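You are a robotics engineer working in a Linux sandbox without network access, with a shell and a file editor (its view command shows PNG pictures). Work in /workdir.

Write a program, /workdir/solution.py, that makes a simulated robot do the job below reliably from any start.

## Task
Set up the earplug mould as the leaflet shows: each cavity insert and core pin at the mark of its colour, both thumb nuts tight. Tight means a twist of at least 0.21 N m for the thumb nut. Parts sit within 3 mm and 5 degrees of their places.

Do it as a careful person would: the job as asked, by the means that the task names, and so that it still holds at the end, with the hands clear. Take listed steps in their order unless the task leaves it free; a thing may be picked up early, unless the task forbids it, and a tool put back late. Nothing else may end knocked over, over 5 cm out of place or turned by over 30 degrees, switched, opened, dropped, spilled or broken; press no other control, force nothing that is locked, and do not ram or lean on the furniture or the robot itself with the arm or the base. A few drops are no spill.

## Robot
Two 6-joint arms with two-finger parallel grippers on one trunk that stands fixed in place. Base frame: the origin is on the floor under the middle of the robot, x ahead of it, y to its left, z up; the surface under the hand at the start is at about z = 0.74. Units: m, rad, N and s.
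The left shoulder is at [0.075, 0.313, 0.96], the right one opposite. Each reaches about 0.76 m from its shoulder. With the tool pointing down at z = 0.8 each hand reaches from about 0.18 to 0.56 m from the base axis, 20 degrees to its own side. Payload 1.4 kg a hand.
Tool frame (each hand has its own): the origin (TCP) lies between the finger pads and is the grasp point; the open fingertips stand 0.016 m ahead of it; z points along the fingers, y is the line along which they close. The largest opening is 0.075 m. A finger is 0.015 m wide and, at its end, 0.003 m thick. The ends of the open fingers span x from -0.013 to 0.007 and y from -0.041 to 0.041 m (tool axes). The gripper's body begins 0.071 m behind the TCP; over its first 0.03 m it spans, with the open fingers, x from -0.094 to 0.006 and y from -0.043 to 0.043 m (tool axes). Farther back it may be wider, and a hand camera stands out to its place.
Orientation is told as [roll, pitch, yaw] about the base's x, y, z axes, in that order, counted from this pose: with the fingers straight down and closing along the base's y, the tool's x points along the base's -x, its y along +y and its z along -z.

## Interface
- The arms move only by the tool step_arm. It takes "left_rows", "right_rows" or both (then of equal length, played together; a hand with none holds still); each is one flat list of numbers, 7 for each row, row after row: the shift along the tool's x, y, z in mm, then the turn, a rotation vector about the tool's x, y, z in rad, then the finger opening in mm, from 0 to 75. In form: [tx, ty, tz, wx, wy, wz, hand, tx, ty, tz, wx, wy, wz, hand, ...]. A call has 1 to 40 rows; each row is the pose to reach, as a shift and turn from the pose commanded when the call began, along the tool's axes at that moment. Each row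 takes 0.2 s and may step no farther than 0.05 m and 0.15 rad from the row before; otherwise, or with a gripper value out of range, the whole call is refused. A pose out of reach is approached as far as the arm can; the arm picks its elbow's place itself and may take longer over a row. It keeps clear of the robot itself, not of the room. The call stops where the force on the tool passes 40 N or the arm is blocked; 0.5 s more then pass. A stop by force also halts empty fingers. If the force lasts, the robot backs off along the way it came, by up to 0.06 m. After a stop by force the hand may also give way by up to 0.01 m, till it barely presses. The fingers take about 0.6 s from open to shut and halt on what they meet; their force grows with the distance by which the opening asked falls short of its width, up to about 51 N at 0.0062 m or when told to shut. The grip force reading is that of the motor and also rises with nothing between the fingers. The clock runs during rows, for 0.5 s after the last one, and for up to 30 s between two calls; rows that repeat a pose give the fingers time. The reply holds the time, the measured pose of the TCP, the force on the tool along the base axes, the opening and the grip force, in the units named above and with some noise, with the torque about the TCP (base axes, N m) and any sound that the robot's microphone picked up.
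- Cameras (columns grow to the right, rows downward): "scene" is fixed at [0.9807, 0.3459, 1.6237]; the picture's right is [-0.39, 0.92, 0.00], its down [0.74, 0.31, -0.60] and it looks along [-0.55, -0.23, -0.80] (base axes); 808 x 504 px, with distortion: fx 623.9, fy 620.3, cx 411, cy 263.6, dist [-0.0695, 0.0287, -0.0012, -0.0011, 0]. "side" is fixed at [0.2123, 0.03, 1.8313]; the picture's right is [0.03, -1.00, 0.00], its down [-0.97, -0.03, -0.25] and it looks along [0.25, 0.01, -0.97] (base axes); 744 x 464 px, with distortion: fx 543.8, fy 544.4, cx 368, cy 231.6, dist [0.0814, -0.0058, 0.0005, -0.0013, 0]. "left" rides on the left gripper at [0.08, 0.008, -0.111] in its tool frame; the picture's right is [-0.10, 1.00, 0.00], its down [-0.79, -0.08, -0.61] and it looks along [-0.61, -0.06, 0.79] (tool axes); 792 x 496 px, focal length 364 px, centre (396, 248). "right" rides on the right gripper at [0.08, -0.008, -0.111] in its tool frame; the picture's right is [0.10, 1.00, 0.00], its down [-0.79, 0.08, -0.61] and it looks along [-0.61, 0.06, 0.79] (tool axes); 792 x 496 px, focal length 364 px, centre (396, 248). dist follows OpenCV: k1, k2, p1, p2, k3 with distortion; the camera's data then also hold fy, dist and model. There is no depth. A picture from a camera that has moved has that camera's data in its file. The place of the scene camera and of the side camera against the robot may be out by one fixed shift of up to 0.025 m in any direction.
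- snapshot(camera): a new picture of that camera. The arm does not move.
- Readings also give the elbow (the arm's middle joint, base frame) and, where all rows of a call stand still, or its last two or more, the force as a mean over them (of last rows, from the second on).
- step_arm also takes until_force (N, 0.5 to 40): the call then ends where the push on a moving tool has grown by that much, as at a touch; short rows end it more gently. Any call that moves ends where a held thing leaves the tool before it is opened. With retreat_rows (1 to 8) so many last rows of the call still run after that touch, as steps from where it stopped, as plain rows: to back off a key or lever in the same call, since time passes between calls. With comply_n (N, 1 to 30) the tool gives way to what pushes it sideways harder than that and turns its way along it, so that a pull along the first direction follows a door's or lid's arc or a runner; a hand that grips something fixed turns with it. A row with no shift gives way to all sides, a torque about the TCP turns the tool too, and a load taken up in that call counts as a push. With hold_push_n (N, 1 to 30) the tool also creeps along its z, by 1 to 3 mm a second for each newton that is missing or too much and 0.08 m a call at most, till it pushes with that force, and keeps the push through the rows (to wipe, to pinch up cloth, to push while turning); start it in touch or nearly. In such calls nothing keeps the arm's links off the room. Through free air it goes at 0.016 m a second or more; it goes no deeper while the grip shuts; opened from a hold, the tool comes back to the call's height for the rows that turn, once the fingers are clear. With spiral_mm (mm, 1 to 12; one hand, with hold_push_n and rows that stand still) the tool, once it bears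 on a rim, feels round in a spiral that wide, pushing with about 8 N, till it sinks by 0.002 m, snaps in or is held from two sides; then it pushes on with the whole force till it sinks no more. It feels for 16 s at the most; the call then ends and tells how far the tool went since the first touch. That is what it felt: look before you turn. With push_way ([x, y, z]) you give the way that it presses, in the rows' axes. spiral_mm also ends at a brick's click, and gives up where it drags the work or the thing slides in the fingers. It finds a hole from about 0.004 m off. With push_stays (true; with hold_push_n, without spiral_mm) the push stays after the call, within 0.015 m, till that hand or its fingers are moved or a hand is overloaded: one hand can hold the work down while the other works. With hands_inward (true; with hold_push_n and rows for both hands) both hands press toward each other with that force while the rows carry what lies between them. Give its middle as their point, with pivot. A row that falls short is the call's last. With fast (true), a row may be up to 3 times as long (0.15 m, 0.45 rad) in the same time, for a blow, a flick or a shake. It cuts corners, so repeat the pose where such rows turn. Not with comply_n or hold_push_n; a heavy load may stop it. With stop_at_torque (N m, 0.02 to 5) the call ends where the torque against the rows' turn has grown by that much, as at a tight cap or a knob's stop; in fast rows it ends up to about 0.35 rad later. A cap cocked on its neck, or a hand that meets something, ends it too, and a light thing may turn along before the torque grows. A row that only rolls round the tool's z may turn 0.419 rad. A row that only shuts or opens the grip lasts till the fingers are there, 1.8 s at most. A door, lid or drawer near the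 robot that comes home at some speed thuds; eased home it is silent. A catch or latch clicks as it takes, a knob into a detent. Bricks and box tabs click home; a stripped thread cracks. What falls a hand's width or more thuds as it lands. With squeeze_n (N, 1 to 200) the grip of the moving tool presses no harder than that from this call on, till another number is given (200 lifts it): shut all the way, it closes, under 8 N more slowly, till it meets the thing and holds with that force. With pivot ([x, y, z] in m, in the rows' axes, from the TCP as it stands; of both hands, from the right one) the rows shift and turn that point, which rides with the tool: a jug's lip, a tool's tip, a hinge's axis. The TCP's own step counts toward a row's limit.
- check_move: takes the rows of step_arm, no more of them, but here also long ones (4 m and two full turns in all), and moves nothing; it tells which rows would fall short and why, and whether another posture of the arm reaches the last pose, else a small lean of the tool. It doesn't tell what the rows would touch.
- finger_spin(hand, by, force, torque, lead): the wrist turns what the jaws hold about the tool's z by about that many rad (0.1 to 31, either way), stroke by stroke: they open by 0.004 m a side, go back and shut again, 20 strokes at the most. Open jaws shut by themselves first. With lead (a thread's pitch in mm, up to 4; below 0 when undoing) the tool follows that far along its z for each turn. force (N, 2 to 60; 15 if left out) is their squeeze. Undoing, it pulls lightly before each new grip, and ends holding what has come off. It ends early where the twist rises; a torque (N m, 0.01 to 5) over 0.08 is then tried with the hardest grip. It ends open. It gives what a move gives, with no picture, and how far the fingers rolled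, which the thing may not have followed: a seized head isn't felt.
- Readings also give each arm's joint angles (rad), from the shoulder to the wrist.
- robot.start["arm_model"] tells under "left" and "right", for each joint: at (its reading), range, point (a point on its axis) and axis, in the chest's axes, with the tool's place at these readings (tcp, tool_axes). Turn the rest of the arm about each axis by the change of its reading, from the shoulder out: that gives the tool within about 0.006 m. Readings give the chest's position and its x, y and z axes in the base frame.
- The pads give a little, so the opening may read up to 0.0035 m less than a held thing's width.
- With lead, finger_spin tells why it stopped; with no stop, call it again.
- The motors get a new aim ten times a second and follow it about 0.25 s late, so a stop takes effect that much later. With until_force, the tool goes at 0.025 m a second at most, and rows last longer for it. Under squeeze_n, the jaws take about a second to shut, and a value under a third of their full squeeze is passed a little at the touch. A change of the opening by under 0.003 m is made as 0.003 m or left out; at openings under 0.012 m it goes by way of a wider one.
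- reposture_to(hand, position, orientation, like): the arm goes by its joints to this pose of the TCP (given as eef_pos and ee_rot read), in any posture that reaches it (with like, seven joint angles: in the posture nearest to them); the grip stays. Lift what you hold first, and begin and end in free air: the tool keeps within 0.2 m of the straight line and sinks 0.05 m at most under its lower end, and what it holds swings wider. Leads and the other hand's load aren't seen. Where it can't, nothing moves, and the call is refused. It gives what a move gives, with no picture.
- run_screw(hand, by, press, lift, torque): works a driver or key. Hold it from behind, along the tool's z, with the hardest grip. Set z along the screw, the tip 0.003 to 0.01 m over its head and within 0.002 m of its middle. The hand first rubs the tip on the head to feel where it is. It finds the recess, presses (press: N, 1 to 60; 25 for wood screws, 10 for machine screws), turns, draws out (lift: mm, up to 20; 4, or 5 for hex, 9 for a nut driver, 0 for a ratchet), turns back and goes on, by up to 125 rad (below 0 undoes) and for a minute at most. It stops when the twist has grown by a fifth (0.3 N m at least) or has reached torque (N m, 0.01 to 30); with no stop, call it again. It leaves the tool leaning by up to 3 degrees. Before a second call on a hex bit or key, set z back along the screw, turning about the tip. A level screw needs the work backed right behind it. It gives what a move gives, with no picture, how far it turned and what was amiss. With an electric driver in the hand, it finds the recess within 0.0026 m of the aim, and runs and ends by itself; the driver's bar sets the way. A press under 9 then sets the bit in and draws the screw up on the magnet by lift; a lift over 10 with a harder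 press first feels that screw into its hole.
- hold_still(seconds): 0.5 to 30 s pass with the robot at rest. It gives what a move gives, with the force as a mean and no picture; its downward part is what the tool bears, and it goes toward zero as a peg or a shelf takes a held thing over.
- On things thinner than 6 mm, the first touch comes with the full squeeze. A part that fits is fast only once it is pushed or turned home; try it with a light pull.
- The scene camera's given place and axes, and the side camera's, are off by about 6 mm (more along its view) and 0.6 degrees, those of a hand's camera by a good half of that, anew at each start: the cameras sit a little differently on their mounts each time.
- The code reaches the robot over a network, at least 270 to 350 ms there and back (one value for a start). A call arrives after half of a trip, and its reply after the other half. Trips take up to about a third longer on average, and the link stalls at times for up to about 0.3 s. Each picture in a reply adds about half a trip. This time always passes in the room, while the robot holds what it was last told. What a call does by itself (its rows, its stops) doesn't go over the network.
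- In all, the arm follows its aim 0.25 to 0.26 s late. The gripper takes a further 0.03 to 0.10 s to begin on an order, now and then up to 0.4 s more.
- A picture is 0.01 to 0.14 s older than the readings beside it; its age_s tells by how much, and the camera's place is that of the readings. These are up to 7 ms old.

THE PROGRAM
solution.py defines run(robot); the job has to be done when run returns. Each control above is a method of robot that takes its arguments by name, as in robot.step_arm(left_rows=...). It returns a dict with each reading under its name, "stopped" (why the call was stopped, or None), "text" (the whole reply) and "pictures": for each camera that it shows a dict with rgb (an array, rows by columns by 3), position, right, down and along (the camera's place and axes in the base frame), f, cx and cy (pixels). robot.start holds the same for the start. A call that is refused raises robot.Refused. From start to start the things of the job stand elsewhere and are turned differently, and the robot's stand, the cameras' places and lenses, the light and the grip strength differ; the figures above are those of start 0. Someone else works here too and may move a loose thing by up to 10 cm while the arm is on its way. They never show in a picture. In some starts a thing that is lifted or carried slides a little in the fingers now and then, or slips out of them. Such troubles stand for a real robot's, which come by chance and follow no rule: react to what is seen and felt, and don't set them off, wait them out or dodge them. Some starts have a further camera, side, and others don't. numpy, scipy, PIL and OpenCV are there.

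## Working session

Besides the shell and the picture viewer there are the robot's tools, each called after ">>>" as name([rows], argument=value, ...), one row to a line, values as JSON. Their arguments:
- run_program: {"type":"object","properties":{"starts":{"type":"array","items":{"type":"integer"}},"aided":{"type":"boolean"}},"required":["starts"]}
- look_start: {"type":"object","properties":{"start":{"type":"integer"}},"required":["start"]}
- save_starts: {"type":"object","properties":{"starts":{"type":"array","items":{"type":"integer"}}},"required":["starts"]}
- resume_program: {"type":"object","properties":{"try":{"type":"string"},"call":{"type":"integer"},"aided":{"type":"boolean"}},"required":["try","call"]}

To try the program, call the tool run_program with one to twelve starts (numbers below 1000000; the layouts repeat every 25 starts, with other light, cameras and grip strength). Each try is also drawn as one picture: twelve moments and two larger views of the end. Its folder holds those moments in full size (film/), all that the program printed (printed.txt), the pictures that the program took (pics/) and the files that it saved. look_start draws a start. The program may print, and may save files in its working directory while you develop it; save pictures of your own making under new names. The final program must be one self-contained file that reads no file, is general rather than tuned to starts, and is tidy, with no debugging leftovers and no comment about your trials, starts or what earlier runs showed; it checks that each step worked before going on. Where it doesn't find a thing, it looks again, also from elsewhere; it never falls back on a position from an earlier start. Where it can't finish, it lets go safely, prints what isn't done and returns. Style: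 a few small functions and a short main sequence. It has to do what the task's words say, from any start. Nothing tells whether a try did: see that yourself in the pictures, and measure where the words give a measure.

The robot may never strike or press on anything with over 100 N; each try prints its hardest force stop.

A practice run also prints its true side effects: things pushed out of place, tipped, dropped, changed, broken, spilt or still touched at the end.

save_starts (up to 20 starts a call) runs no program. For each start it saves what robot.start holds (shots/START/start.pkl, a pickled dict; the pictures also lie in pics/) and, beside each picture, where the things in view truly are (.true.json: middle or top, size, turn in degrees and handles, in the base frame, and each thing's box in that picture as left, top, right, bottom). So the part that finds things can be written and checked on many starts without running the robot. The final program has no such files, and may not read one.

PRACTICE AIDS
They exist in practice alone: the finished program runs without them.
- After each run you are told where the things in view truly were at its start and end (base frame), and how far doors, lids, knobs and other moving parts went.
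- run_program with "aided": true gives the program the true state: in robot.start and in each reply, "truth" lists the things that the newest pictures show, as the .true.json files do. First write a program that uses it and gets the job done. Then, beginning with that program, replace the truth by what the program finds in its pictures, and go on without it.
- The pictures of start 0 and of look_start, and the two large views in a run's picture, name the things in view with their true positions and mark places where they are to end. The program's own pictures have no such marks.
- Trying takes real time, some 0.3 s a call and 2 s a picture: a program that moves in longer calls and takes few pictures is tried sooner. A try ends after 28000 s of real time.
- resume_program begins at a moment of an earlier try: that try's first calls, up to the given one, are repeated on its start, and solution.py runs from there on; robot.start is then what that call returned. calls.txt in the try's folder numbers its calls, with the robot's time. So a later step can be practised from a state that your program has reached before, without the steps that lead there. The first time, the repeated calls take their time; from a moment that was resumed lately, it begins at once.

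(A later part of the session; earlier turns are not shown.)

```bash
cd /workdir && ls . src dev exp runs && cat dev/build.sh && cat src/a_geometry.py src/b_shapes.py
```

```text
.:
dev
exp
pics
runs
shots
solution.py
src
start0
view

dev:
Ts.pkl
__pycache__
an1.py
an2.py
base.py
build.sh
cal.pkl
cal0.py
cal1.py
cal2.py
col.py
devtools.py
edge.py
fing0.py
fing1.py
fing2.py
fit0.py
fr.py
full.py
geo1.py
geo2.py
kin.py
lib.py
m1.py
m2.py
m3.py
mont.py
mv.py
prof.py
reach.py
sheet.py
t1.py
towsim.py
v.py
vt.py
z1.py
z2.py
z3.py
z4.py
zoom.py

exp:
e1.py
e2.py
e3.py
e4.py
e5.py
e6.py
e7.py

runs:
003_start0
004_start0
005_start0
006_start0
007_start20
007_start3
007_start7
008_start0
009_start0
010_start0
011_start0
012_start0
013_start0
014_start0
015_start0
016_start0
017_start0
018_start0
019_start0
020_start0
021_start0
022_start0
023_start0

src:
a_geometry.py
b_shapes.py
c_vision.py
d_arm.py
e_mould.py
f_tow.py
g_parts.py
h_lid.py
i_nuts.py
#!/bin/bash
# build.sh [experiment.py]
cd /workdir
cat src/*.py > solution.py
if [ -n "$1" ]; then cat dev/devtools.py "$1" >> solution.py; fi
python3 -c "import ast;ast.parse(open('/workdir/solution.py').read())"
import copy
import itertools

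import cv2
import numpy as np
from scipy.spatial.transform import Rotation

MM = 0.001
DEG = np.pi / 180
X, Y, Z = np.eye(3)
DOWN = np.diag([-1.0, 1.0, -1.0])
inv = np.linalg.inv
norm = np.linalg.norm


# ---------------------------------------------------------------- geometry

def rot(vector):
    return cv2.Rodrigues(np.array(vector, float))[0]


def rotvec(R):
    return Rotation.from_matrix(R).as_rotvec()


def pose(R=np.eye(3), p=(0, 0, 0)):
    T = np.eye(4)
    T[:3, :3], T[:3, 3] = R, p
    return T


def apply(T, points):
    return np.asarray(points) @ T[:3, :3].T + T[:3, 3]


def nudged(T, step):
    """T shifted by step[:3] and turned about its own origin by step[3:]."""
    return pose(rot(step[3:]) @ T[:3, :3], T[:3, 3] + step[:3])


def shifted(T, shift):
    return pose(T[:3, :3], T[:3, 3] + shift)


def offset(T, origin):
    """The step that nudges origin to T."""
    return np.r_[T[:3, 3] - origin[:3, 3], rotvec(T[:3, :3] @ origin[:3, :3].T)]


def unit(vector):
    return vector / np.maximum(norm(vector, axis=-1, keepdims=True), 1e-12)


def heading(vector):
    return np.arctan2(vector[1], vector[0])


def level(yaw):
    return np.array([np.cos(yaw), np.sin(yaw), 0.0])


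def wrap(angle):
    return (angle + np.pi) % (2 * np.pi) - np.pi


def angle_between(a, b):
    return np.arctan2(norm(np.cross(a, b)), np.dot(a, b))


def swing(a, b):
    """The shortest turn that takes direction a to direction b."""
    return rot(unit(np.cross(a, b) + 1e-9 * Y) * angle_between(a, b))


def facing(yaw, lean=0.0, roll=0.0):
    """Tool axes: fingers down, leant forward by lean, the whole turned by yaw."""
    return rot(yaw * Z) @ rot(-lean * Y) @ rot(roll * X) @ DOWN


# ---------------------------------------------------------------- shapes of the things

TABLE = 0.74
COLOURS = ("green", "blue", "red", "purple")
HUES = {"red": (-16, 10), "orange": (10, 29), "brass": (29, 66), "green": (100, 160),
        "blue": (200, 242), "purple": (250, 300)}
ROW = dict(zip(COLOURS, np.array([-48, -16, 16, 48]) * MM))


def line(a, b, count):
    """Edge points as rows of place and direction; the inside lies to their left."""
    a, b = np.array(a, float), np.array(b, float)
    t = np.linspace(0, 1, count + 2)[1:-1, None]
    return np.c_[(a + t * (b - a)) * MM, np.tile(unit(b - a), (count, 1))]


def rectangle(x, y, width, depth, counts, z=0.0):
    corners = [(x + i * width / 2, y + j * depth / 2, z) for i, j in ((-1, -1), (1, -1), (1, 1), (-1, 1))]
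    return np.vstack([line(corners[i], corners[(i + 1) % 4], counts[i % 2]) for i in range(4)])


def circle(x, y, radius, count, z=0.0):
    a = np.arange(count) * 2 * np.pi / count
    return np.c_[np.c_[x + radius * np.cos(a), y + radius * np.sin(a), z + 0 * a] * MM, -np.sin(a), np.cos(a), 0 * a]


def turned(profile, x=0.0, y=0.0, count=48):
    """Points on a round body, from its (height, radius) profile."""
    return np.vstack([circle(x, y, radius, count, z)[:, :3] for z, radius in profile])


def box(low, high):
    return np.array(list(itertools.product(*zip(low, high)))) * MM


class Plate:
    """A flat part with four colour marks; its origin is the middle of its top face."""

    def __init__(self, name, size, mark_y, mark_depth, holes):
        self.name, self.posts = name, []
        self.body = box((-size[0] / 2, -size[1] / 2, -size[2]), (size[0] / 2, size[1] / 2, 0))
        self.marks = {c: np.array([ROW[c], mark_y * MM, 0]) for c in COLOURS}
        self.groups = [(c, rectangle(ROW[c] / MM, mark_y, 24, mark_depth, (8, 5), 0.25)) for c in COLOURS]
        self.groups += [("hole", circle(x, y, r, 24 if r > 8 else 14)) for x, y, r in holes]
        self.groups += [("rim", rectangle(0, 0, size[0], size[1], (24, 8)))]

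    def bearing(self, x, y, top, radius, rings=()):
        """This plate with an upright cylinder on it, whose top shows rings of these radii."""
        plate = copy.copy(self)
        plate.posts = self.posts + [np.array([x, y, top, radius]) * MM]
        plate.groups = self.groups + [("edge", circle(x, y, r, 24 if r > 8 else 14, top)) for r in rings]
        return plate

    def sunk(self, depth):
        return self

    def edges(self, eye):
        """The edges that no post hides from eye, with their kinds."""
        edges = np.vstack([points for _, points in self.groups])
        kinds = np.array([kind for kind, points in self.groups for _ in points])
        for *centre, top, radius in self.posts:
            rise = top - edges[:, 2:3]
            run = (eye[:2] - edges[:, :2]) * rise / np.maximum(eye[2] - edges[:, 2:3], MM)
            share = np.sum((centre - edges[:, :2]) * run, axis=1) / (np.sum(run ** 2, axis=1) + 1e-12)
            nearest = edges[:, :2] + run * np.clip(share, 0, 1)[:, None]
            free = (rise[:, 0] < 0.5 * MM) | (norm(nearest - centre, axis=1) > radius + MM)
            edges, kinds = edges[free], kinds[free]
        return edges, kinds


TIP = 0.016
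STUDS = [np.array([x, 4, 0]) * MM for x in (-88, 88)]
LID_SEAT = np.array([0, 4, 26]) * MM
BOLSTER = Plate("bolster", (210, 68, 26), -25.7, 15.3, [(ROW[c] / MM, -2, 12.25) for c in COLOURS])
LID = Plate("lid", (200, 56, 10), -22.7, 10.2,
            [(ROW[c] / MM, -6, 4.15) for c in COLOURS] + [(0, 17, 4.1), (-88, 0, 5.25), (88, 0, 5.25)])
SEATED_LID = LID
for stud_x in (-88, 88):
    BOLSTER = BOLSTER.bearing(stud_x, 4, 40.2, 5, [3.1]).bearing(stud_x, 4, 16.1, 10.2, [10.2])
    SEATED_LID = SEATED_LID.bearing(stud_x, 0, 14.2, 4, [3.1])

# A finger in tool axes, with y counted outward from its pad: its outline and its bulk.
FINGER_OUTLINE = [((-22.5, 0, -5), (-5.2, 0, 15.6), 14), ((-5.2, 0, 15.6), (3.5, 0, 15.7), 8),
                  ((5, 3.6, 16), (8, 6.1, -12), 16)]
FINGER_BULK = [np.array([(-5, 0, 16), (4, 0, 16), (5, 3.6, 16), (8, 6.1, -12), (8, 0, -12), (-28, 0, -12)]) * MM,
               np.array([(8, 6.1, -12), (8, 0, -12), (-28, 0, -12), (-60, 0, -60), (13, 0, -60), (13, 32, -60)]) * MM]


class Round:
    """A round part; its origin is the middle of its foot and its z runs up its axis.

    profile lists (height, radius) from the foot up and tinted the part of it that is coloured;
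    bore is the radius of the hole in its top, rest the height of its foot on its tray, and grip
    the height on it at which the fingertips take it.
    """

    def __init__(self, name, colour, profile, tinted, bore, rest, grip):
        self.name, self.colour, self.profile = name, colour, np.array(profile, float)
        self.body, self.patch = turned(profile, count=16), turned(profile[tinted:])
        self.middle = self.patch.mean(axis=0)
        self.height, self.width = profile[-1][0] * MM, 2 * self.profile[:, 1].max() * MM
        self.rest, self.grip = TABLE + rest * MM, grip * MM
        self.top_rings = [r for r in (profile[-1][1], bore) if r]
        self.tint, self.floor = (profile[tinted][0] - 0.1) * MM, -1
        slopes = np.arctan2(*np.diff(self.profile, axis=0).T)
        rings = [*self.profile[np.r_[True, np.abs(np.diff(slopes)) > 0.8, True]]] + [(profile[-1][0], bore)] * int(bore > 0)
        self.rings = np.vstack([circle(0, 0, r, int(12 + 2 * r), z) for z, r in rings])

    def sunk(self, depth):
        """This part with its foot out of sight in a hole."""
        part = copy.copy(self)
        part.floor = depth
        return part

    def edges(self, eye):
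        """The rings and flanks that can be seen from eye, with their kinds."""
        edges = [self.rings]
        for (z0, r0), (z1, r1) in zip(self.profile, self.profile[1:]):
            if z1 - z0 > 3:
                reach = (r0 + (r1 - r0) / (z1 - z0) * (eye[2] / MM - z0)) * MM / norm(eye[:2])
                for side in (-1, 1) * int(abs(reach) < 1):
                    out = level(heading(eye) + side * np.arccos(reach))
                    edges.append(line(out * r0 + Z * z0, out * r1 + Z * z1, int((z1 - z0) / 2)))
        edges = np.vstack(edges)
        rays = edges[:, None, :3] / MM + unit(eye - edges[:, None, :3]) * np.geomspace(0.6, 45, 25)[:, None]
        radius = np.interp(rays[..., 2], *self.profile.T, left=0, right=0)
        free = np.all(norm(rays[..., :2], axis=2) > radius - 0.05, axis=1) & (edges[:, 2] > self.floor)
        return edges[free], np.where(edges[free, 2] > self.tint, "edge", "rim")


INSERTS = {c: Round(c + " insert", c, [(0.6, 12), (27.3, 12), (28, 11.45)], 0, bore, 4, 17)
           for c, bore in zip(COLOURS, (4.85, 5.45, 6.1, 6.7))}
PINS = {c: Round(c + " pin", c, [(0.3, 1), (2, 2.2), (13, 2.2), (13, 3.8), (22.1, 3.8), (22.1, 7.9), (36, 6.8)],
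                 5, 0, 6, 26) for c in COLOURS}
NUT = Round("thumb nut", "brass", [(0, 9), (6.6, 9), (6.6, 13.6), (15.7, 13.4)], 0, 4.6, 3, 7)
NOZZLE = Round("nozzle", "orange", [(0.6, 2.5), (2, 3.8), (8.6, 3.8), (8.6, 5.7), (18.5, 10), (29, 10)], 3, 8.8, 6, 19)
```

```bash
cd /workdir && cat src/c_vision.py src/d_arm.py
```

```text
# ---------------------------------------------------------------- pictures

class Picture:
    """A white-balanced picture of a hand camera, with the camera's pose."""

    def __init__(self, data, camera):
        rgb = data["rgb"].astype(np.float32)
        grey = rgb.mean(axis=2)
        bright = (grey > np.median(grey)) & (rgb.max(axis=2) < 250)
        self.rgb = rgb / np.median(rgb[bright], axis=0)
        self.hsv = cv2.cvtColor(cv2.GaussianBlur(self.rgb, (0, 0), 0.7), cv2.COLOR_RGB2HSV)
        self.f, self.centre = data["f"], np.array([data["cx"], data["cy"]]) - 0.5
        self.camera, self.masks = camera, {}
        self.hidden = np.zeros(grey.shape, np.uint8)

    def mask(self, colour):
        if colour not in self.masks:
            hue, saturation, value = cv2.split(self.hsv)
            low, high = HUES[colour]
            least = 0.42 if colour in ("brass", "orange") else 0.25
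            inside = ((hue - low) % 360 < high - low) & (saturation > least) & (saturation * value > 0.035)
            self.masks[colour] = inside.astype(np.float32)
        return self.masks[colour]

    def blobs(self, colour, least=12):
        """The pixels of each patch of a colour."""
        mask = cv2.morphologyEx(self.mask(colour).astype(np.uint8), cv2.MORPH_OPEN, np.ones((2, 2)))
        count, labels, stats, _ = cv2.connectedComponentsWithStats(mask)
        return [np.argwhere(labels[y:y + h, x:x + w] == i)[:, ::-1] + [x - 0.5, y - 0.5]
                for i, (x, y, w, h, area) in enumerate(stats) if i and area >= least]

    def project(self, points):
        q = (points - self.camera[:3, 3]) @ self.camera[:3, :3]
        return self.f * q[..., :2] / np.maximum(q[..., 2:], 0.01) + self.centre

    def ray(self, pixel):
        return unit(self.camera[:3, :3] @ np.r_[(pixel - self.centre) / self.f, 1])

    def on_level(self, pixel, z):
        ray = self.ray(pixel)
        return self.camera[:3, 3] + ray * (z - self.camera[2, 3]) / min(ray[2], -0.05)

    def covered(self, solids):
        """What the hand and these convex solids hide."""
        hidden = self.hidden.copy()
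        for solid in solids:
            hull = cv2.convexHull(np.round(self.project(solid)).astype(np.int32))
            cv2.fillConvexPoly(hidden, hull, 1)
            cv2.polylines(hidden, [hull], True, 1, 4)
        return hidden

    def hide(self, solids):
        self.hidden = self.covered(solids)

    def shows(self, pixels, hidden):
        size = np.array(hidden.shape[::-1])
        inside = np.all((pixels > 3) & (pixels < size - 4), axis=-1)
        cells = np.clip(np.round(pixels).astype(int), 0, size - 1)
        return inside & (hidden[cells[..., 1], cells[..., 0]] == 0)

    def find_edges(self, pixels, outward, kinds, reach):
        """How far outward each expected edge truly lies, and whether it was found."""
        steps = np.arange(-reach - 2, reach + 2.1, 0.5)
        grid = pixels[:, None] + steps[:, None] * outward[:, None]
        along = (outward[:, ::-1] * [1, -1])[:, None]

        def scan(image):
            return sum(cv2.remap(image, (grid + k * along).astype(np.float32), None, cv2.INTER_LINEAR,
                                 borderMode=cv2.BORDER_REPLICATE) for k in (-0.8, 0, 0.8)) / 3

        colour = scan(self.rgb)
        change = colour[:, 5:-3] - colour[:, 3:-5]
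        strength = norm(change, axis=2)
        score = strength / np.sqrt(norm(colour[:, 4:-4], axis=2) + 0.1)
        for kind in set(kinds):
            rows = kinds == kind
            if kind in HUES:
                inside = scan(self.mask(kind))[rows]
                score[rows] *= np.clip(inside[:, :-8] - inside[:, 8:], 0, 1) ** 2
            elif kind == "hole":
                score[rows] *= change[rows].sum(axis=2) > 0
        score[:, 1:-1] *= (strength[:, 1:-1] >= strength[:, :-2]) & (strength[:, 1:-1] >= strength[:, 2:])
        score *= 1 - 0.5 * (steps[4:-4] / reach) ** 2
        best = score[:, 1:-1].argmax(axis=1) + 1
        rows = np.arange(len(best))
        a, b, c = (strength[rows, best + k] for k in (-1, 0, 1))
        peak = np.clip((a - c) / np.minimum(a - 2 * b + c, -1e-9), -1, 1)
        return steps[4:-4][best] + 0.25 * peak, score[rows, best] > 0.025


class Fit:
    """A thing's pose, moved from a guess until its edges lie on those of a picture.

    edges(T) gives the edge points and their kinds at pose T; trust is the information
    matrix of the guess, and sharpness that of the picture alone.
    """

    def __init__(self, picture, guess, trust, edges, hidden, reaches=(8, 5, 3, 2, 2), start=None):
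        self.T = guess if start is None else start
        for reach in reaches:
            points, directions, self.kinds = edges(self.T)
            pixels = picture.project(points)
            outward = unit(picture.project(points + 1e-4 * directions) - pixels)[:, ::-1] * [-1, 1]
            self.visible = picture.shows(pixels, hidden)
            shift, found = picture.find_edges(pixels, outward, self.kinds, reach)
            used = (found & self.visible) * np.where(self.kinds == "rim", 0.3, 1.0)
            self.seen = pixels + shift[:, None] * outward
            own = apply(inv(self.T), points)
            for width in (reach / 2, reach / 4, reach / 5):
                points = apply(self.T, own)
                pixels = picture.project(points)
                miss = np.sum((self.seen - pixels) * outward, axis=1)
                slope = np.stack([np.sum((picture.project(points + 1e-5 * e) - pixels) * outward, axis=1)
                                  for e in np.eye(3)], axis=1) / 1e-5
                J = np.c_[slope, np.cross(points - self.T[:3, 3], slope)]
                weighted = J.T * used / (1 + (miss / width) ** 2) / 0.7 ** 2
                self.sharpness = weighted @ J
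                pull = weighted @ miss - trust @ offset(self.T, guess)
                self.T = nudged(self.T, np.linalg.solve(self.sharpness + trust, pull))
        self.miss = np.where(found & self.visible, miss, 9)
        self.agrees = np.abs(self.miss) < 0.9
        self.trust = inv(inv(trust + self.sharpness / 4) + inv(trusted(0.6 * MM, 0.4 * DEG)))

    def share(self, kinds=None):
        """The share of the visible edge points that the picture bears out."""
        rows = self.kinds != "rim" if kinds is None else np.isin(self.kinds, kinds)
        return self.agrees[rows].sum() / max(self.visible[rows].sum(), 8)


def trusted(shift, turn, R=np.eye(3)):
    """The information matrix of a pose known to these spreads (m and rad) along and about the axes R."""
    axes = np.kron(np.eye(2), R)
    return axes @ np.diag(np.r_[np.ones(3) * shift, np.ones(3) * turn] ** -2.0) @ axes.T


def fit_edges(picture, thing, guess, trust, reaches=(8, 5, 3, 2, 2), start=None):
    """Fit a plate or a round part by its edges."""
    def edges(T):
        rows, kinds = thing.edges(apply(inv(T), picture.camera[:3, 3]))
        return apply(T, rows[:, :3]), rows[:, 3:] @ T[:3, :3].T, kinds

    return Fit(picture, guess, trust, edges, picture.hidden, reaches, start)


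def on_bench(point):
    return 0.1 < point[0] < 0.69 and abs(point[1]) < 0.7 and -0.025 < point[2] - TABLE < 0.09


def plate_guesses(picture, plate, z):
    """Level poses at which a plate's marks would lie on patches of their colours."""
    spots = {c: [picture.on_level(b.mean(axis=0), z) for b in picture.blobs(c)] for c in COLOURS}
    guesses = []
    for first, second in itertools.combinations(COLOURS, 2):
        for a, b in itertools.product(spots[first], spots[second]):
            scale = norm(b - a) / (ROW[second] - ROW[first])
            if 0.75 < scale < 1.3 and on_bench(a):
                expected = {c: a + unit(b - a) * scale * (ROW[c] - ROW[first]) for c in COLOURS}
                votes = sum(any(norm(s - expected[c]) < 6 * MM for s in spots[c]) for c in COLOURS)
                R = rot(heading(b - a) * Z)
                eye = picture.camera[:3, 3]
                guesses.append((votes, pose(R, eye + (a - eye) / scale - R @ plate.marks[first])))
    distinct = []
    for _, T in sorted(guesses, key=lambda g: -g[0]):
        if all(norm(T[:3, 3] - other[:3, 3]) > 12 * MM for other in distinct):
            distinct.append(T)
    return [T @ pose(p=-Y * aside * MM) for aside in (0, 8, 16, 24) for T in distinct[:5]]


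def find_plate(picture, plate, z, expected=None):
    """The best fit of a plate in the picture, or None."""
    trust = trusted(0.02, 4 * DEG)
    best = None
    for guess in ([] if expected is None else [expected]) + plate_guesses(picture, plate, z):
        fit = fit_edges(picture, plate, guess, trust)
        fit = fit_edges(picture, plate, fit.T, trust, (3, 2, 2))
        sound = (fit.share(COLOURS) > 0.6 and fit.share(["hole", "rim", "edge"]) > 0.35 and fit.agrees.sum() > 60
                 and abs(fit.T[2, 3] - z) < 0.04 and angle_between(fit.T[:3, 2], Z) < 14 * DEG)
        if sound and (best is None or fit.agrees.sum() > best.agrees.sum()):
            best = fit
        if best and best.share() > 0.75:
            break
    return best


def finger_solids(gap):
    return [(bulk + Y * gap / 2) * [1, side, 1] for bulk in FINGER_BULK for side in (-1, 1)]


def fit_fingers(picture, tool, gap):
    """Where the fingers truly are before the camera."""
    outline = np.vstack([line(*edge) for edge in FINGER_OUTLINE]) + np.r_[Y * gap / 2, 0, 0, 0]
    both = np.vstack([outline * [1, 1, 1, -1, -1, -1], outline * [1, -1, 1, 1, -1, 1]])

    def edges(T):
        return apply(T, both[:, :3]), both[:, 3:] @ T[:3, :3].T, np.full(len(both), "hole")

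    return Fit(picture, tool, trusted(5 * MM, 1e-4), edges, np.zeros_like(picture.hidden), (24, 16, 10, 5, 3, 2))


def fit_patch(picture, part, guess, trust, reaches=(8, 5, 3)):
    """A rough fit of a round part by the outline of its colour."""
    def edges(T):
        points = apply(T, part.patch)
        pixels = picture.project(points)
        ring = cv2.convexHull(pixels.astype(np.float32), clockwise=True, returnPoints=False)[:, 0]
        ring = np.r_[ring, ring[0]]
        run = np.r_[0, np.cumsum(norm(np.diff(pixels[ring], axis=0), axis=1))]
        at = (np.arange(40) + 0.5) / 40 * run[-1]

        def outline(where):
            return np.stack([np.interp(where, run, points[ring, k], period=run[-1]) for k in range(3)], axis=1)

        return outline(at), unit(outline(at + 1) - outline(at - 1)), np.full(len(at), part.colour)

    return Fit(picture, guess, trust, edges, picture.hidden, reaches)


def fit_round(picture, part, guess, trust):
    return fit_edges(picture, part, guess, trust, (3, 2, 2), fit_patch(picture, part, guess, trust).T)


def overlap(picture, part, T, outline):
    """How well a part's colour at pose T covers an outline, from 0 to 1."""
    hull = cv2.convexHull(picture.project(apply(T, part.patch)).astype(np.float32))
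    common = cv2.intersectConvexConvex(outline, hull)[0]
    return common / (cv2.contourArea(outline) + cv2.contourArea(hull) - common)


def resting(picture, part, outline, R, z):
    """The pose, turned by R and resting at height z, that puts a part's colour behind an outline."""
    T = pose(R, Z * (z - (part.body @ R.T)[:, 2].min()))
    middle = apply(T, part.middle)
    centre = (outline[:, 0].min(axis=0) + outline[:, 0].max(axis=0)) / 2
    return shifted(T, picture.on_level(centre, middle[2]) - middle)


def find_rounds(picture, part, stances, levels):
    """A fit for each such part in the picture that rests in one of the stances on one of the levels."""
    found = []
    for blob in picture.blobs(part.colour, 60):
        if not picture.shows(blob, picture.hidden).all():
            continue
        outline = cv2.convexHull(blob.astype(np.float32))
        guesses = [resting(picture, part, outline, R, z) for R in stances for z in levels]
        scored = [(overlap(picture, part, T, outline), i) for i, T in enumerate(guesses) if on_bench(T[:3, 3])]
        fits = []
        for score, i in sorted(scored, reverse=True)[:6]:
            T = guesses[i]
            if score > 0.55:
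                for turn in (3, 6):
                    fit = fit_round(picture, part, T, trusted(np.array([8, 8, 2]) * MM, turn * DEG))
                    T = fit.T
                if fit.share() > 0.62 and overlap(picture, part, T, outline) > 0.65:
                    fits.append(fit)
        if fits:
            found.append(max(fits, key=lambda fit: fit.share(["edge", "rim"]) + fit.share()))
    return found


# ---------------------------------------------------------------- arms

JOINTS = [0, 1, 3, 4, 5, 6]
STIFFNESS = np.array([80, 80, 80, 10, 10, 10.0])  # N m per rad
PLAY = np.array([3.2, 1.0, 0.7, 0.7, 1.8, 0.8]) * 1e-3
LAG = np.array([[-12, -29, -21, -14, -16, -14], [12, 21, 15, 14, 16, 14]]) * 1e-3  # friction, down and up
MARGIN = np.array([0.1, 0.1, 0.3, 0.08, 0.2, 0.08])
WRIST = np.array([0, 0, 0, 1, 1, 1])
OPEN = 0.075
CLEAR = 0.865
JOINT_PACE = np.array([0.07, 0.08, 0.08, 0.12, 0.12, 0.13])
ROW_WEIGHT = np.array([1, 1, 1, 0.2, 0.2, 0.2])


class Arm:
    """One arm: its kinematics as the camera corrects them, and moves that allow for friction."""

    def __init__(self, robot, side):
        self.robot, self.side, self.sign = robot, side, 1 if side == "left" else -1
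        model, chest = robot.start["arm_model"][side], np.array(robot.start["chest position"])
        self.zero = np.array(model["at"])[JOINTS]
        self.low, self.high = np.array(model["range"])[JOINTS].T
        self.points = np.array(model["point"])[JOINTS] + chest
        self.axes = unit(np.array(model["axis"])[JOINTS])
        axes = Rotation.from_matrix(np.array(model["tool_axes"]).T).as_matrix()
        self.tool = pose(axes, model["tcp"] + chest)
        # joint offsets, joint sag, tool offset, table height, and x, y and yaw of the plate in view
        self.errors = np.r_[np.zeros(6), 0, 0.03, 0, 0.1, 0.1, 0, np.zeros(10)]
        self.doubt = np.diag(np.r_[0.01, 0.02, 0.02, 0.04, 0.03, 0.05, 0, 0.02, 0.04, 0.1, 0.1, 0,
                                   [1.5 * MM] * 3, [0.4 * DEG] * 3, 4 * MM, 1, 1, 1] ** 2)
        self.held, self.grasp, self.watched = None, None, None
        self.q, self.gap, self.lag, self.load = self.zero.copy(), OPEN, LAG.copy(), 0.0
        self.take(robot.start)
        self.command = self.chain(self.zero)[0]
        self.mount = inv(self.command) @ camera_pose(robot.start["pictures"][side])

    def chain(self, q):
        """The tool's pose by the nominal model, with each joint's point and axis."""
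        T, points, axes = np.eye(4), [], []
        for point, axis, turn in zip(self.points, self.axes, q - self.zero):
            points.append(apply(T, point))
            axes.append(T[:3, :3] @ axis)
            R = rot(axis * turn)
            T = T @ pose(R, point - R @ point)
        return T @ self.tool, np.array(points), np.array(axes)

    def jacobian(self, q, at=None):
        T, points, axes = self.chain(q)
        return np.c_[np.cross(axes, (T[:3, 3] if at is None else at) - points), axes].T

    def levers(self, q):
        return -self.jacobian(q, apply(self.chain(q)[0], (-0.044, 0, -0.11)))[2]

    def place(self, q):
        """The tool's true pose at these joint angles."""
        e = self.errors
        T = self.chain(q + e[:6] + e[6:12] * self.levers(q))[0] @ pose(rot(e[15:18]), e[12:15])
        return shifted(T, e[18] * Z)

    @property
    def T(self):
        return self.place(self.q)

    def solve(self, T, q=None, loose=False):
        """Joint angles that put the tool at T, or None; loose gives up the turn for the place."""
        low, high = self.low + MARGIN, self.high - MARGIN
        if q is None:
            q = self.zero * [0, 1, 1, 1, 1, 0]
            q[0] = self.axes[0, 2] * heading(T[:3, 3] - self.points[0])
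        weight = ROW_WEIGHT ** (2 if loose else 1)
        for _ in range(25):
            miss = offset(T, self.place(q)) * weight
            if norm(miss) < 5e-5:
                return q
            J = self.jacobian(q) * weight[:, None]
            step = np.linalg.solve(J.T @ J + 2e-5 * np.eye(6), J.T @ miss)
            J[:, (q <= low) & (step < 0) | (q >= high) & (step > 0)] = 0
            step = np.linalg.solve(J.T @ J + 2e-5 * np.eye(6), J.T @ miss)
            q = np.clip(q + step / max(1, np.abs(step).max() / 0.5), low, high)
            if np.abs(step).max() < 1e-5:
                break
        return q if loose else None

    def reaches(self, T, rise=0.0):
        """Whether the tool can be at T, and higher by rise."""
        q = self.solve(T)
        return q is not None and self.solve(shifted(T, Z * rise), q) is not None

    def take(self, reply):
        """Take over the readings of a reply."""
        self.reply = reply
        q = np.array(reply[self.side + "_joint angles"])[JOINTS]
        read = pose(Rotation.from_euler("xyz", reply[self.side + "_ee_rot"]).as_matrix() @ DOWN,
                    reply[self.side + "_eef_pos"])
        weight = np.array([4, 4, 4, 1, 1, 1]) / 4e-4
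        J = self.jacobian(q) * weight[:, None]
        q += np.linalg.solve(J.T @ J + np.eye(6) / 5e-4 ** 2, J.T @ (offset(read, self.chain(q)[0]) * weight))
        self.q = np.clip(self.q, q - PLAY, q + PLAY)
        self.opening = reply[self.side + "_finger_gap"]

    def send(self, aims):
        """Play rows of joint aims."""
        poses = [self.command]
        for aim in aims:
            T = self.chain(np.clip(aim, self.low + 0.01, self.high - 0.01))[0]
            last, step = poses[-1], offset(T, poses[-1])
            count = int(max(norm(step[:3]) / 0.045, norm(step[3:]) / 0.14)) + 1
            poses += [nudged(last, step * (i + 1) / count) for i in range(count)]
        for first in range(1, len(poses), 40):
            part = poses[first:first + 40]
            rows = [inv(self.command) @ T for T in part]
            flat = [float(v) for D in rows for v in (*D[:3, 3] / MM, *rotvec(D[:3, :3]), self.gap / MM)]
            self.take(self.robot.step_arm(**{self.side + "_rows": flat}))
            self.command = part[-1]
            if self.reply["stopped"]:
                reason = self.reply["stopped"]
                self.back_off()
                raise Mishap(f"the {self.side} arm {reason}")

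    def back_off(self, rise=0.04):
        """Lift the tool after a stop, and give it a command that is known exactly."""
        if self.held is None or self.opening < 0.005:
            self.held, self.load, self.gap = None, 0.0, max(self.gap, min(self.opening + 0.008, OPEN))
        up = self.T[2, :3] * rise / MM
        rows = [float(v) for share in (0, 0, 0, 0.3, 0.6, 1, 1) for v in (*up * share, 0, 0, 0, self.gap / MM)]
        self.take(self.robot.step_arm(**{self.side + "_rows": rows}))
        self.command = self.chain(np.clip(self.q, self.low + MARGIN, self.high - MARGIN))[0]
        turn = Rotation.from_matrix(self.command[:3, :3] @ DOWN).as_euler("xyz")
        self.take(self.robot.reposture_to(hand=self.side, position=self.command[:3, 3].tolist(),
                                          orientation=turn.tolist(), like=self.reply[self.side + "_joint angles"]))

    def aims(self, path, force=(0, 0, 0), twist=0.0):
        """The aims that draw the joints along a path against friction, with a force and a twist to spare."""
        wrench = np.r_[force + self.load * Z, twist * Z]
        aims, at, way = [], self.q.copy(), np.zeros(6)
        for q in path:
            moves = np.abs(q - at) > 1.5e-3
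            way, at = np.where(moves, np.sign(q - at), way), np.where(moves, q, at)
            lag = np.where(way > 0, self.lag[1], np.where(way < 0, self.lag[0], self.lag.mean(axis=0)))
            aims.append(q + lag + self.jacobian(q).T @ wrench / STIFFNESS)
        return aims, way

    def path(self, T, pace, start=None):
        """Joint angles along the straight way to T, pace metres to a row; None if out of reach."""
        q = self.q if start is None else start
        origin = self.place(q)
        step = offset(T, origin)
        count = int(max(norm(step[:3]), norm(step[3:]) * 0.2) / pace) + 1
        path = []
        for i in range(count):
            q = self.solve(nudged(origin, step * (i + 1) / count), q)
            if q is None:
                return None
            path.append(q)
        return path

    def follow(self, path, force=(0, 0, 0), free=True, rest=3):
        aims, way = self.aims(path, force)
        before = self.q
        self.send(aims + aims[-1:] * rest)
        if free:
            for j in np.flatnonzero(way * (path[-1] - before) > 4e-3):
                self.lag[int(way[j] > 0), j] += 0.2 * np.clip(path[-1][j] - self.q[j], -0.008, 0.008)

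    def move(self, T, pace=0.008, **options):
        path = self.path(T, pace)
        if path is None:
            raise Mishap("a pose is out of reach")
        self.follow(path, **options)

    def travel(self, T, floor=CLEAR):
        """Go up to a clear height, across by the joints, and down to T."""
        def raised(q, z):
            at = self.place(q)
            return q if at[2, 3] >= z else self.solve(shifted(at, Z * (z - at[2, 3])), q, loose=True)

        def climb(q):
            return [raised(q, z) for z in np.arange(floor, self.place(q)[2, 3], -0.015)[::-1]] or [q]

        goal = self.solve(T)
        if goal is None:
            raise Mishap("a pose is out of reach")
        up, down = climb(self.q), climb(goal)[::-1]
        count = int(np.max(np.abs(down[0] - up[-1]) / JOINT_PACE)) + 1
        across = [raised(q, floor) for q in np.linspace(up[-1], down[0], count + 1)[1:]]
        self.follow(up + across + down + [goal], free=False)

    def settle(self, T, within=0.7 * MM, tries=4):
        for _ in range(tries):
            self.move(T)
            if norm(offset(T, self.T) * ROW_WEIGHT / [1, 1, 2, 4, 4, 4]) < within:
                break

    def trim(self, T, point, span=0.0):
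        """Flick the wrist until the shoulder alone would lower a point of the tool to where it is at T.

        The wrist sticks and slips in finer steps than the big joints; span is the lever on which the yaw counts.
        """
        extra, last = np.zeros(6), np.zeros(6)
        for count in range(12):
            at = apply(self.T, point)
            J = self.jacobian(self.q, at)[[0, 1, 2, 5]] * [0, 1, 0, 1, 1, 1] * [[1], [1], [1], [span]]
            step = np.linalg.pinv(J) @ np.r_[apply(T, point) - at, offset(T, self.T)[5] * span] * WRIST
            miss = np.abs(step) * norm(J, axis=0)
            if norm(miss) < (0.2 + 0.03 * count) * MM:
                break
            way = np.sign(step) * (miss > 0.15 * MM)
            extra += np.where(way * last > 0, 3.5e-3, 0) - np.where(way * last < 0, 3e-3, 0)
            last = np.where(way, way, last)
            rest = self.resting() + step * np.abs(way)
            self.send([rest + way * (0.6 * np.ptp(self.lag, axis=0) + extra + 0.4 * np.abs(step)), rest, rest])
        log("   trim", count, miss[3:] * 1000)

    def dip(self, depth):
        """Lower the tool by the shoulder alone, so that the other joints stay as they are."""
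        turn = -depth / self.jacobian(self.q)[2, 1] * np.eye(6)[1]
        self.follow([self.q + turn * share for share in np.linspace(0.2, 1, 5)], free=False)

    def shake_down(self, T, push):
        """Go down to T with a push to spare and a trembling wrist, so that a close fit does not bind."""
        path = self.path(T, 0.0015) or [self.q]
        aims = self.aims(path + path[-1:] * 6, -Z * push)[0]
        tremor = [0.9 * np.ptp(self.lag, axis=0) * WRIST * np.sin(1.6 * i + np.arange(6) * 2.1) for i in range(len(aims))]
        self.send([aim + shake for aim, shake in zip(aims, tremor)] + aims[-1:] * 2)

    def grip(self, gap, squeeze=200):
        self.gap = gap
        self.take(self.robot.step_arm(**{self.side + "_rows": [0, 0, 0, 0, 0, 0, gap / MM] * 3}, squeeze_n=squeeze))

    def let_go(self, gap, rise):
        self.relax()
        self.grip(gap)
        self.held, self.load = None, 0.0
        self.move(shifted(self.T, Z * rise), 0.005)

    def look(self):
        picture = Picture(self.robot.snapshot(camera=self.side)["pictures"][self.side], self.T @ self.mount)
        picture.hidden = picture.covered([apply(self.T, solid) for solid in finger_solids(self.opening)])
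        return picture

    def find_fingers(self):
        """Correct the camera's place on the hand by the fingers in its picture."""
        fit = fit_fingers(self.look(), self.T, self.opening)
        if fit.share() > 0.8:
            self.mount = inv(fit.T) @ self.T @ self.mount
        return fit.share() > 0.8

    def resting(self):
        return self.aims([self.q])[0][0]

    def relax(self):
        """Stop pressing on whatever the tool touches."""
        self.send([self.resting()] * 3)

    def park(self):
        self.travel(pose(facing(0), (0.27, 0.4 * self.sign, 0.95)))

    def forget_plate(self):
        self.doubt[19:], self.doubt[:, 19:] = 0, 0
        self.doubt[19:, 19:] = np.eye(3)

    def learn(self, fit, z):
        """Correct the kinematics by the sight of a plate that lies level with its top at z."""
        seen = inv(self.T) @ fit.T
        if self.doubt[19, 19] > 0.5:
            self.errors[19:] = [*fit.T[:2, 3], heading(fit.T[:3, 0])]
        noise = inv(fit.sharpness + trusted(0.1, 1)) * 2 + inv(trusted(0.6 * MM, 0.25 * DEG))
        before = self.errors.copy()
        for _ in range(2):
            T = self.T
            plate = T @ seen
            miss = offset(pose(rot(self.errors[21] * Z), [*self.errors[19:21], z]), plate)
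            J = self.jacobian(self.q, plate[:3, 3])
            H = np.zeros((6, 22))
            H[:, :6], H[:, 6:12] = J, J * self.levers(self.q)
            H[:3, 12:15], H[3:, 15:18] = T[:3, :3], T[:3, :3]
            H[:3, 15:18] = np.cross(T[:3, :3].T, plate[:3, 3] - T[:3, 3]).T
            H[2, 18], H[0, 19], H[1, 20], H[5, 21] = 1, -1, -1, -1
            miss += H @ (self.errors - before)
            spread = H @ self.doubt @ H.T + noise
            surprise = miss @ np.linalg.solve(spread, miss)
            if surprise > 40:
                self.errors = before
                self.forget_plate()
                return plate
            gain = self.doubt @ H.T @ inv(spread)
            self.errors = before + gain @ miss
        self.doubt = self.doubt - gain @ spread @ gain.T
        return self.T @ seen


class Mishap(Exception):
    """A step that has gone wrong."""


def camera_pose(data):
    axes = Rotation.from_matrix(np.array([data["right"], data["down"], data["along"]]).T)
    return pose(axes.as_matrix(), data["position"])
```

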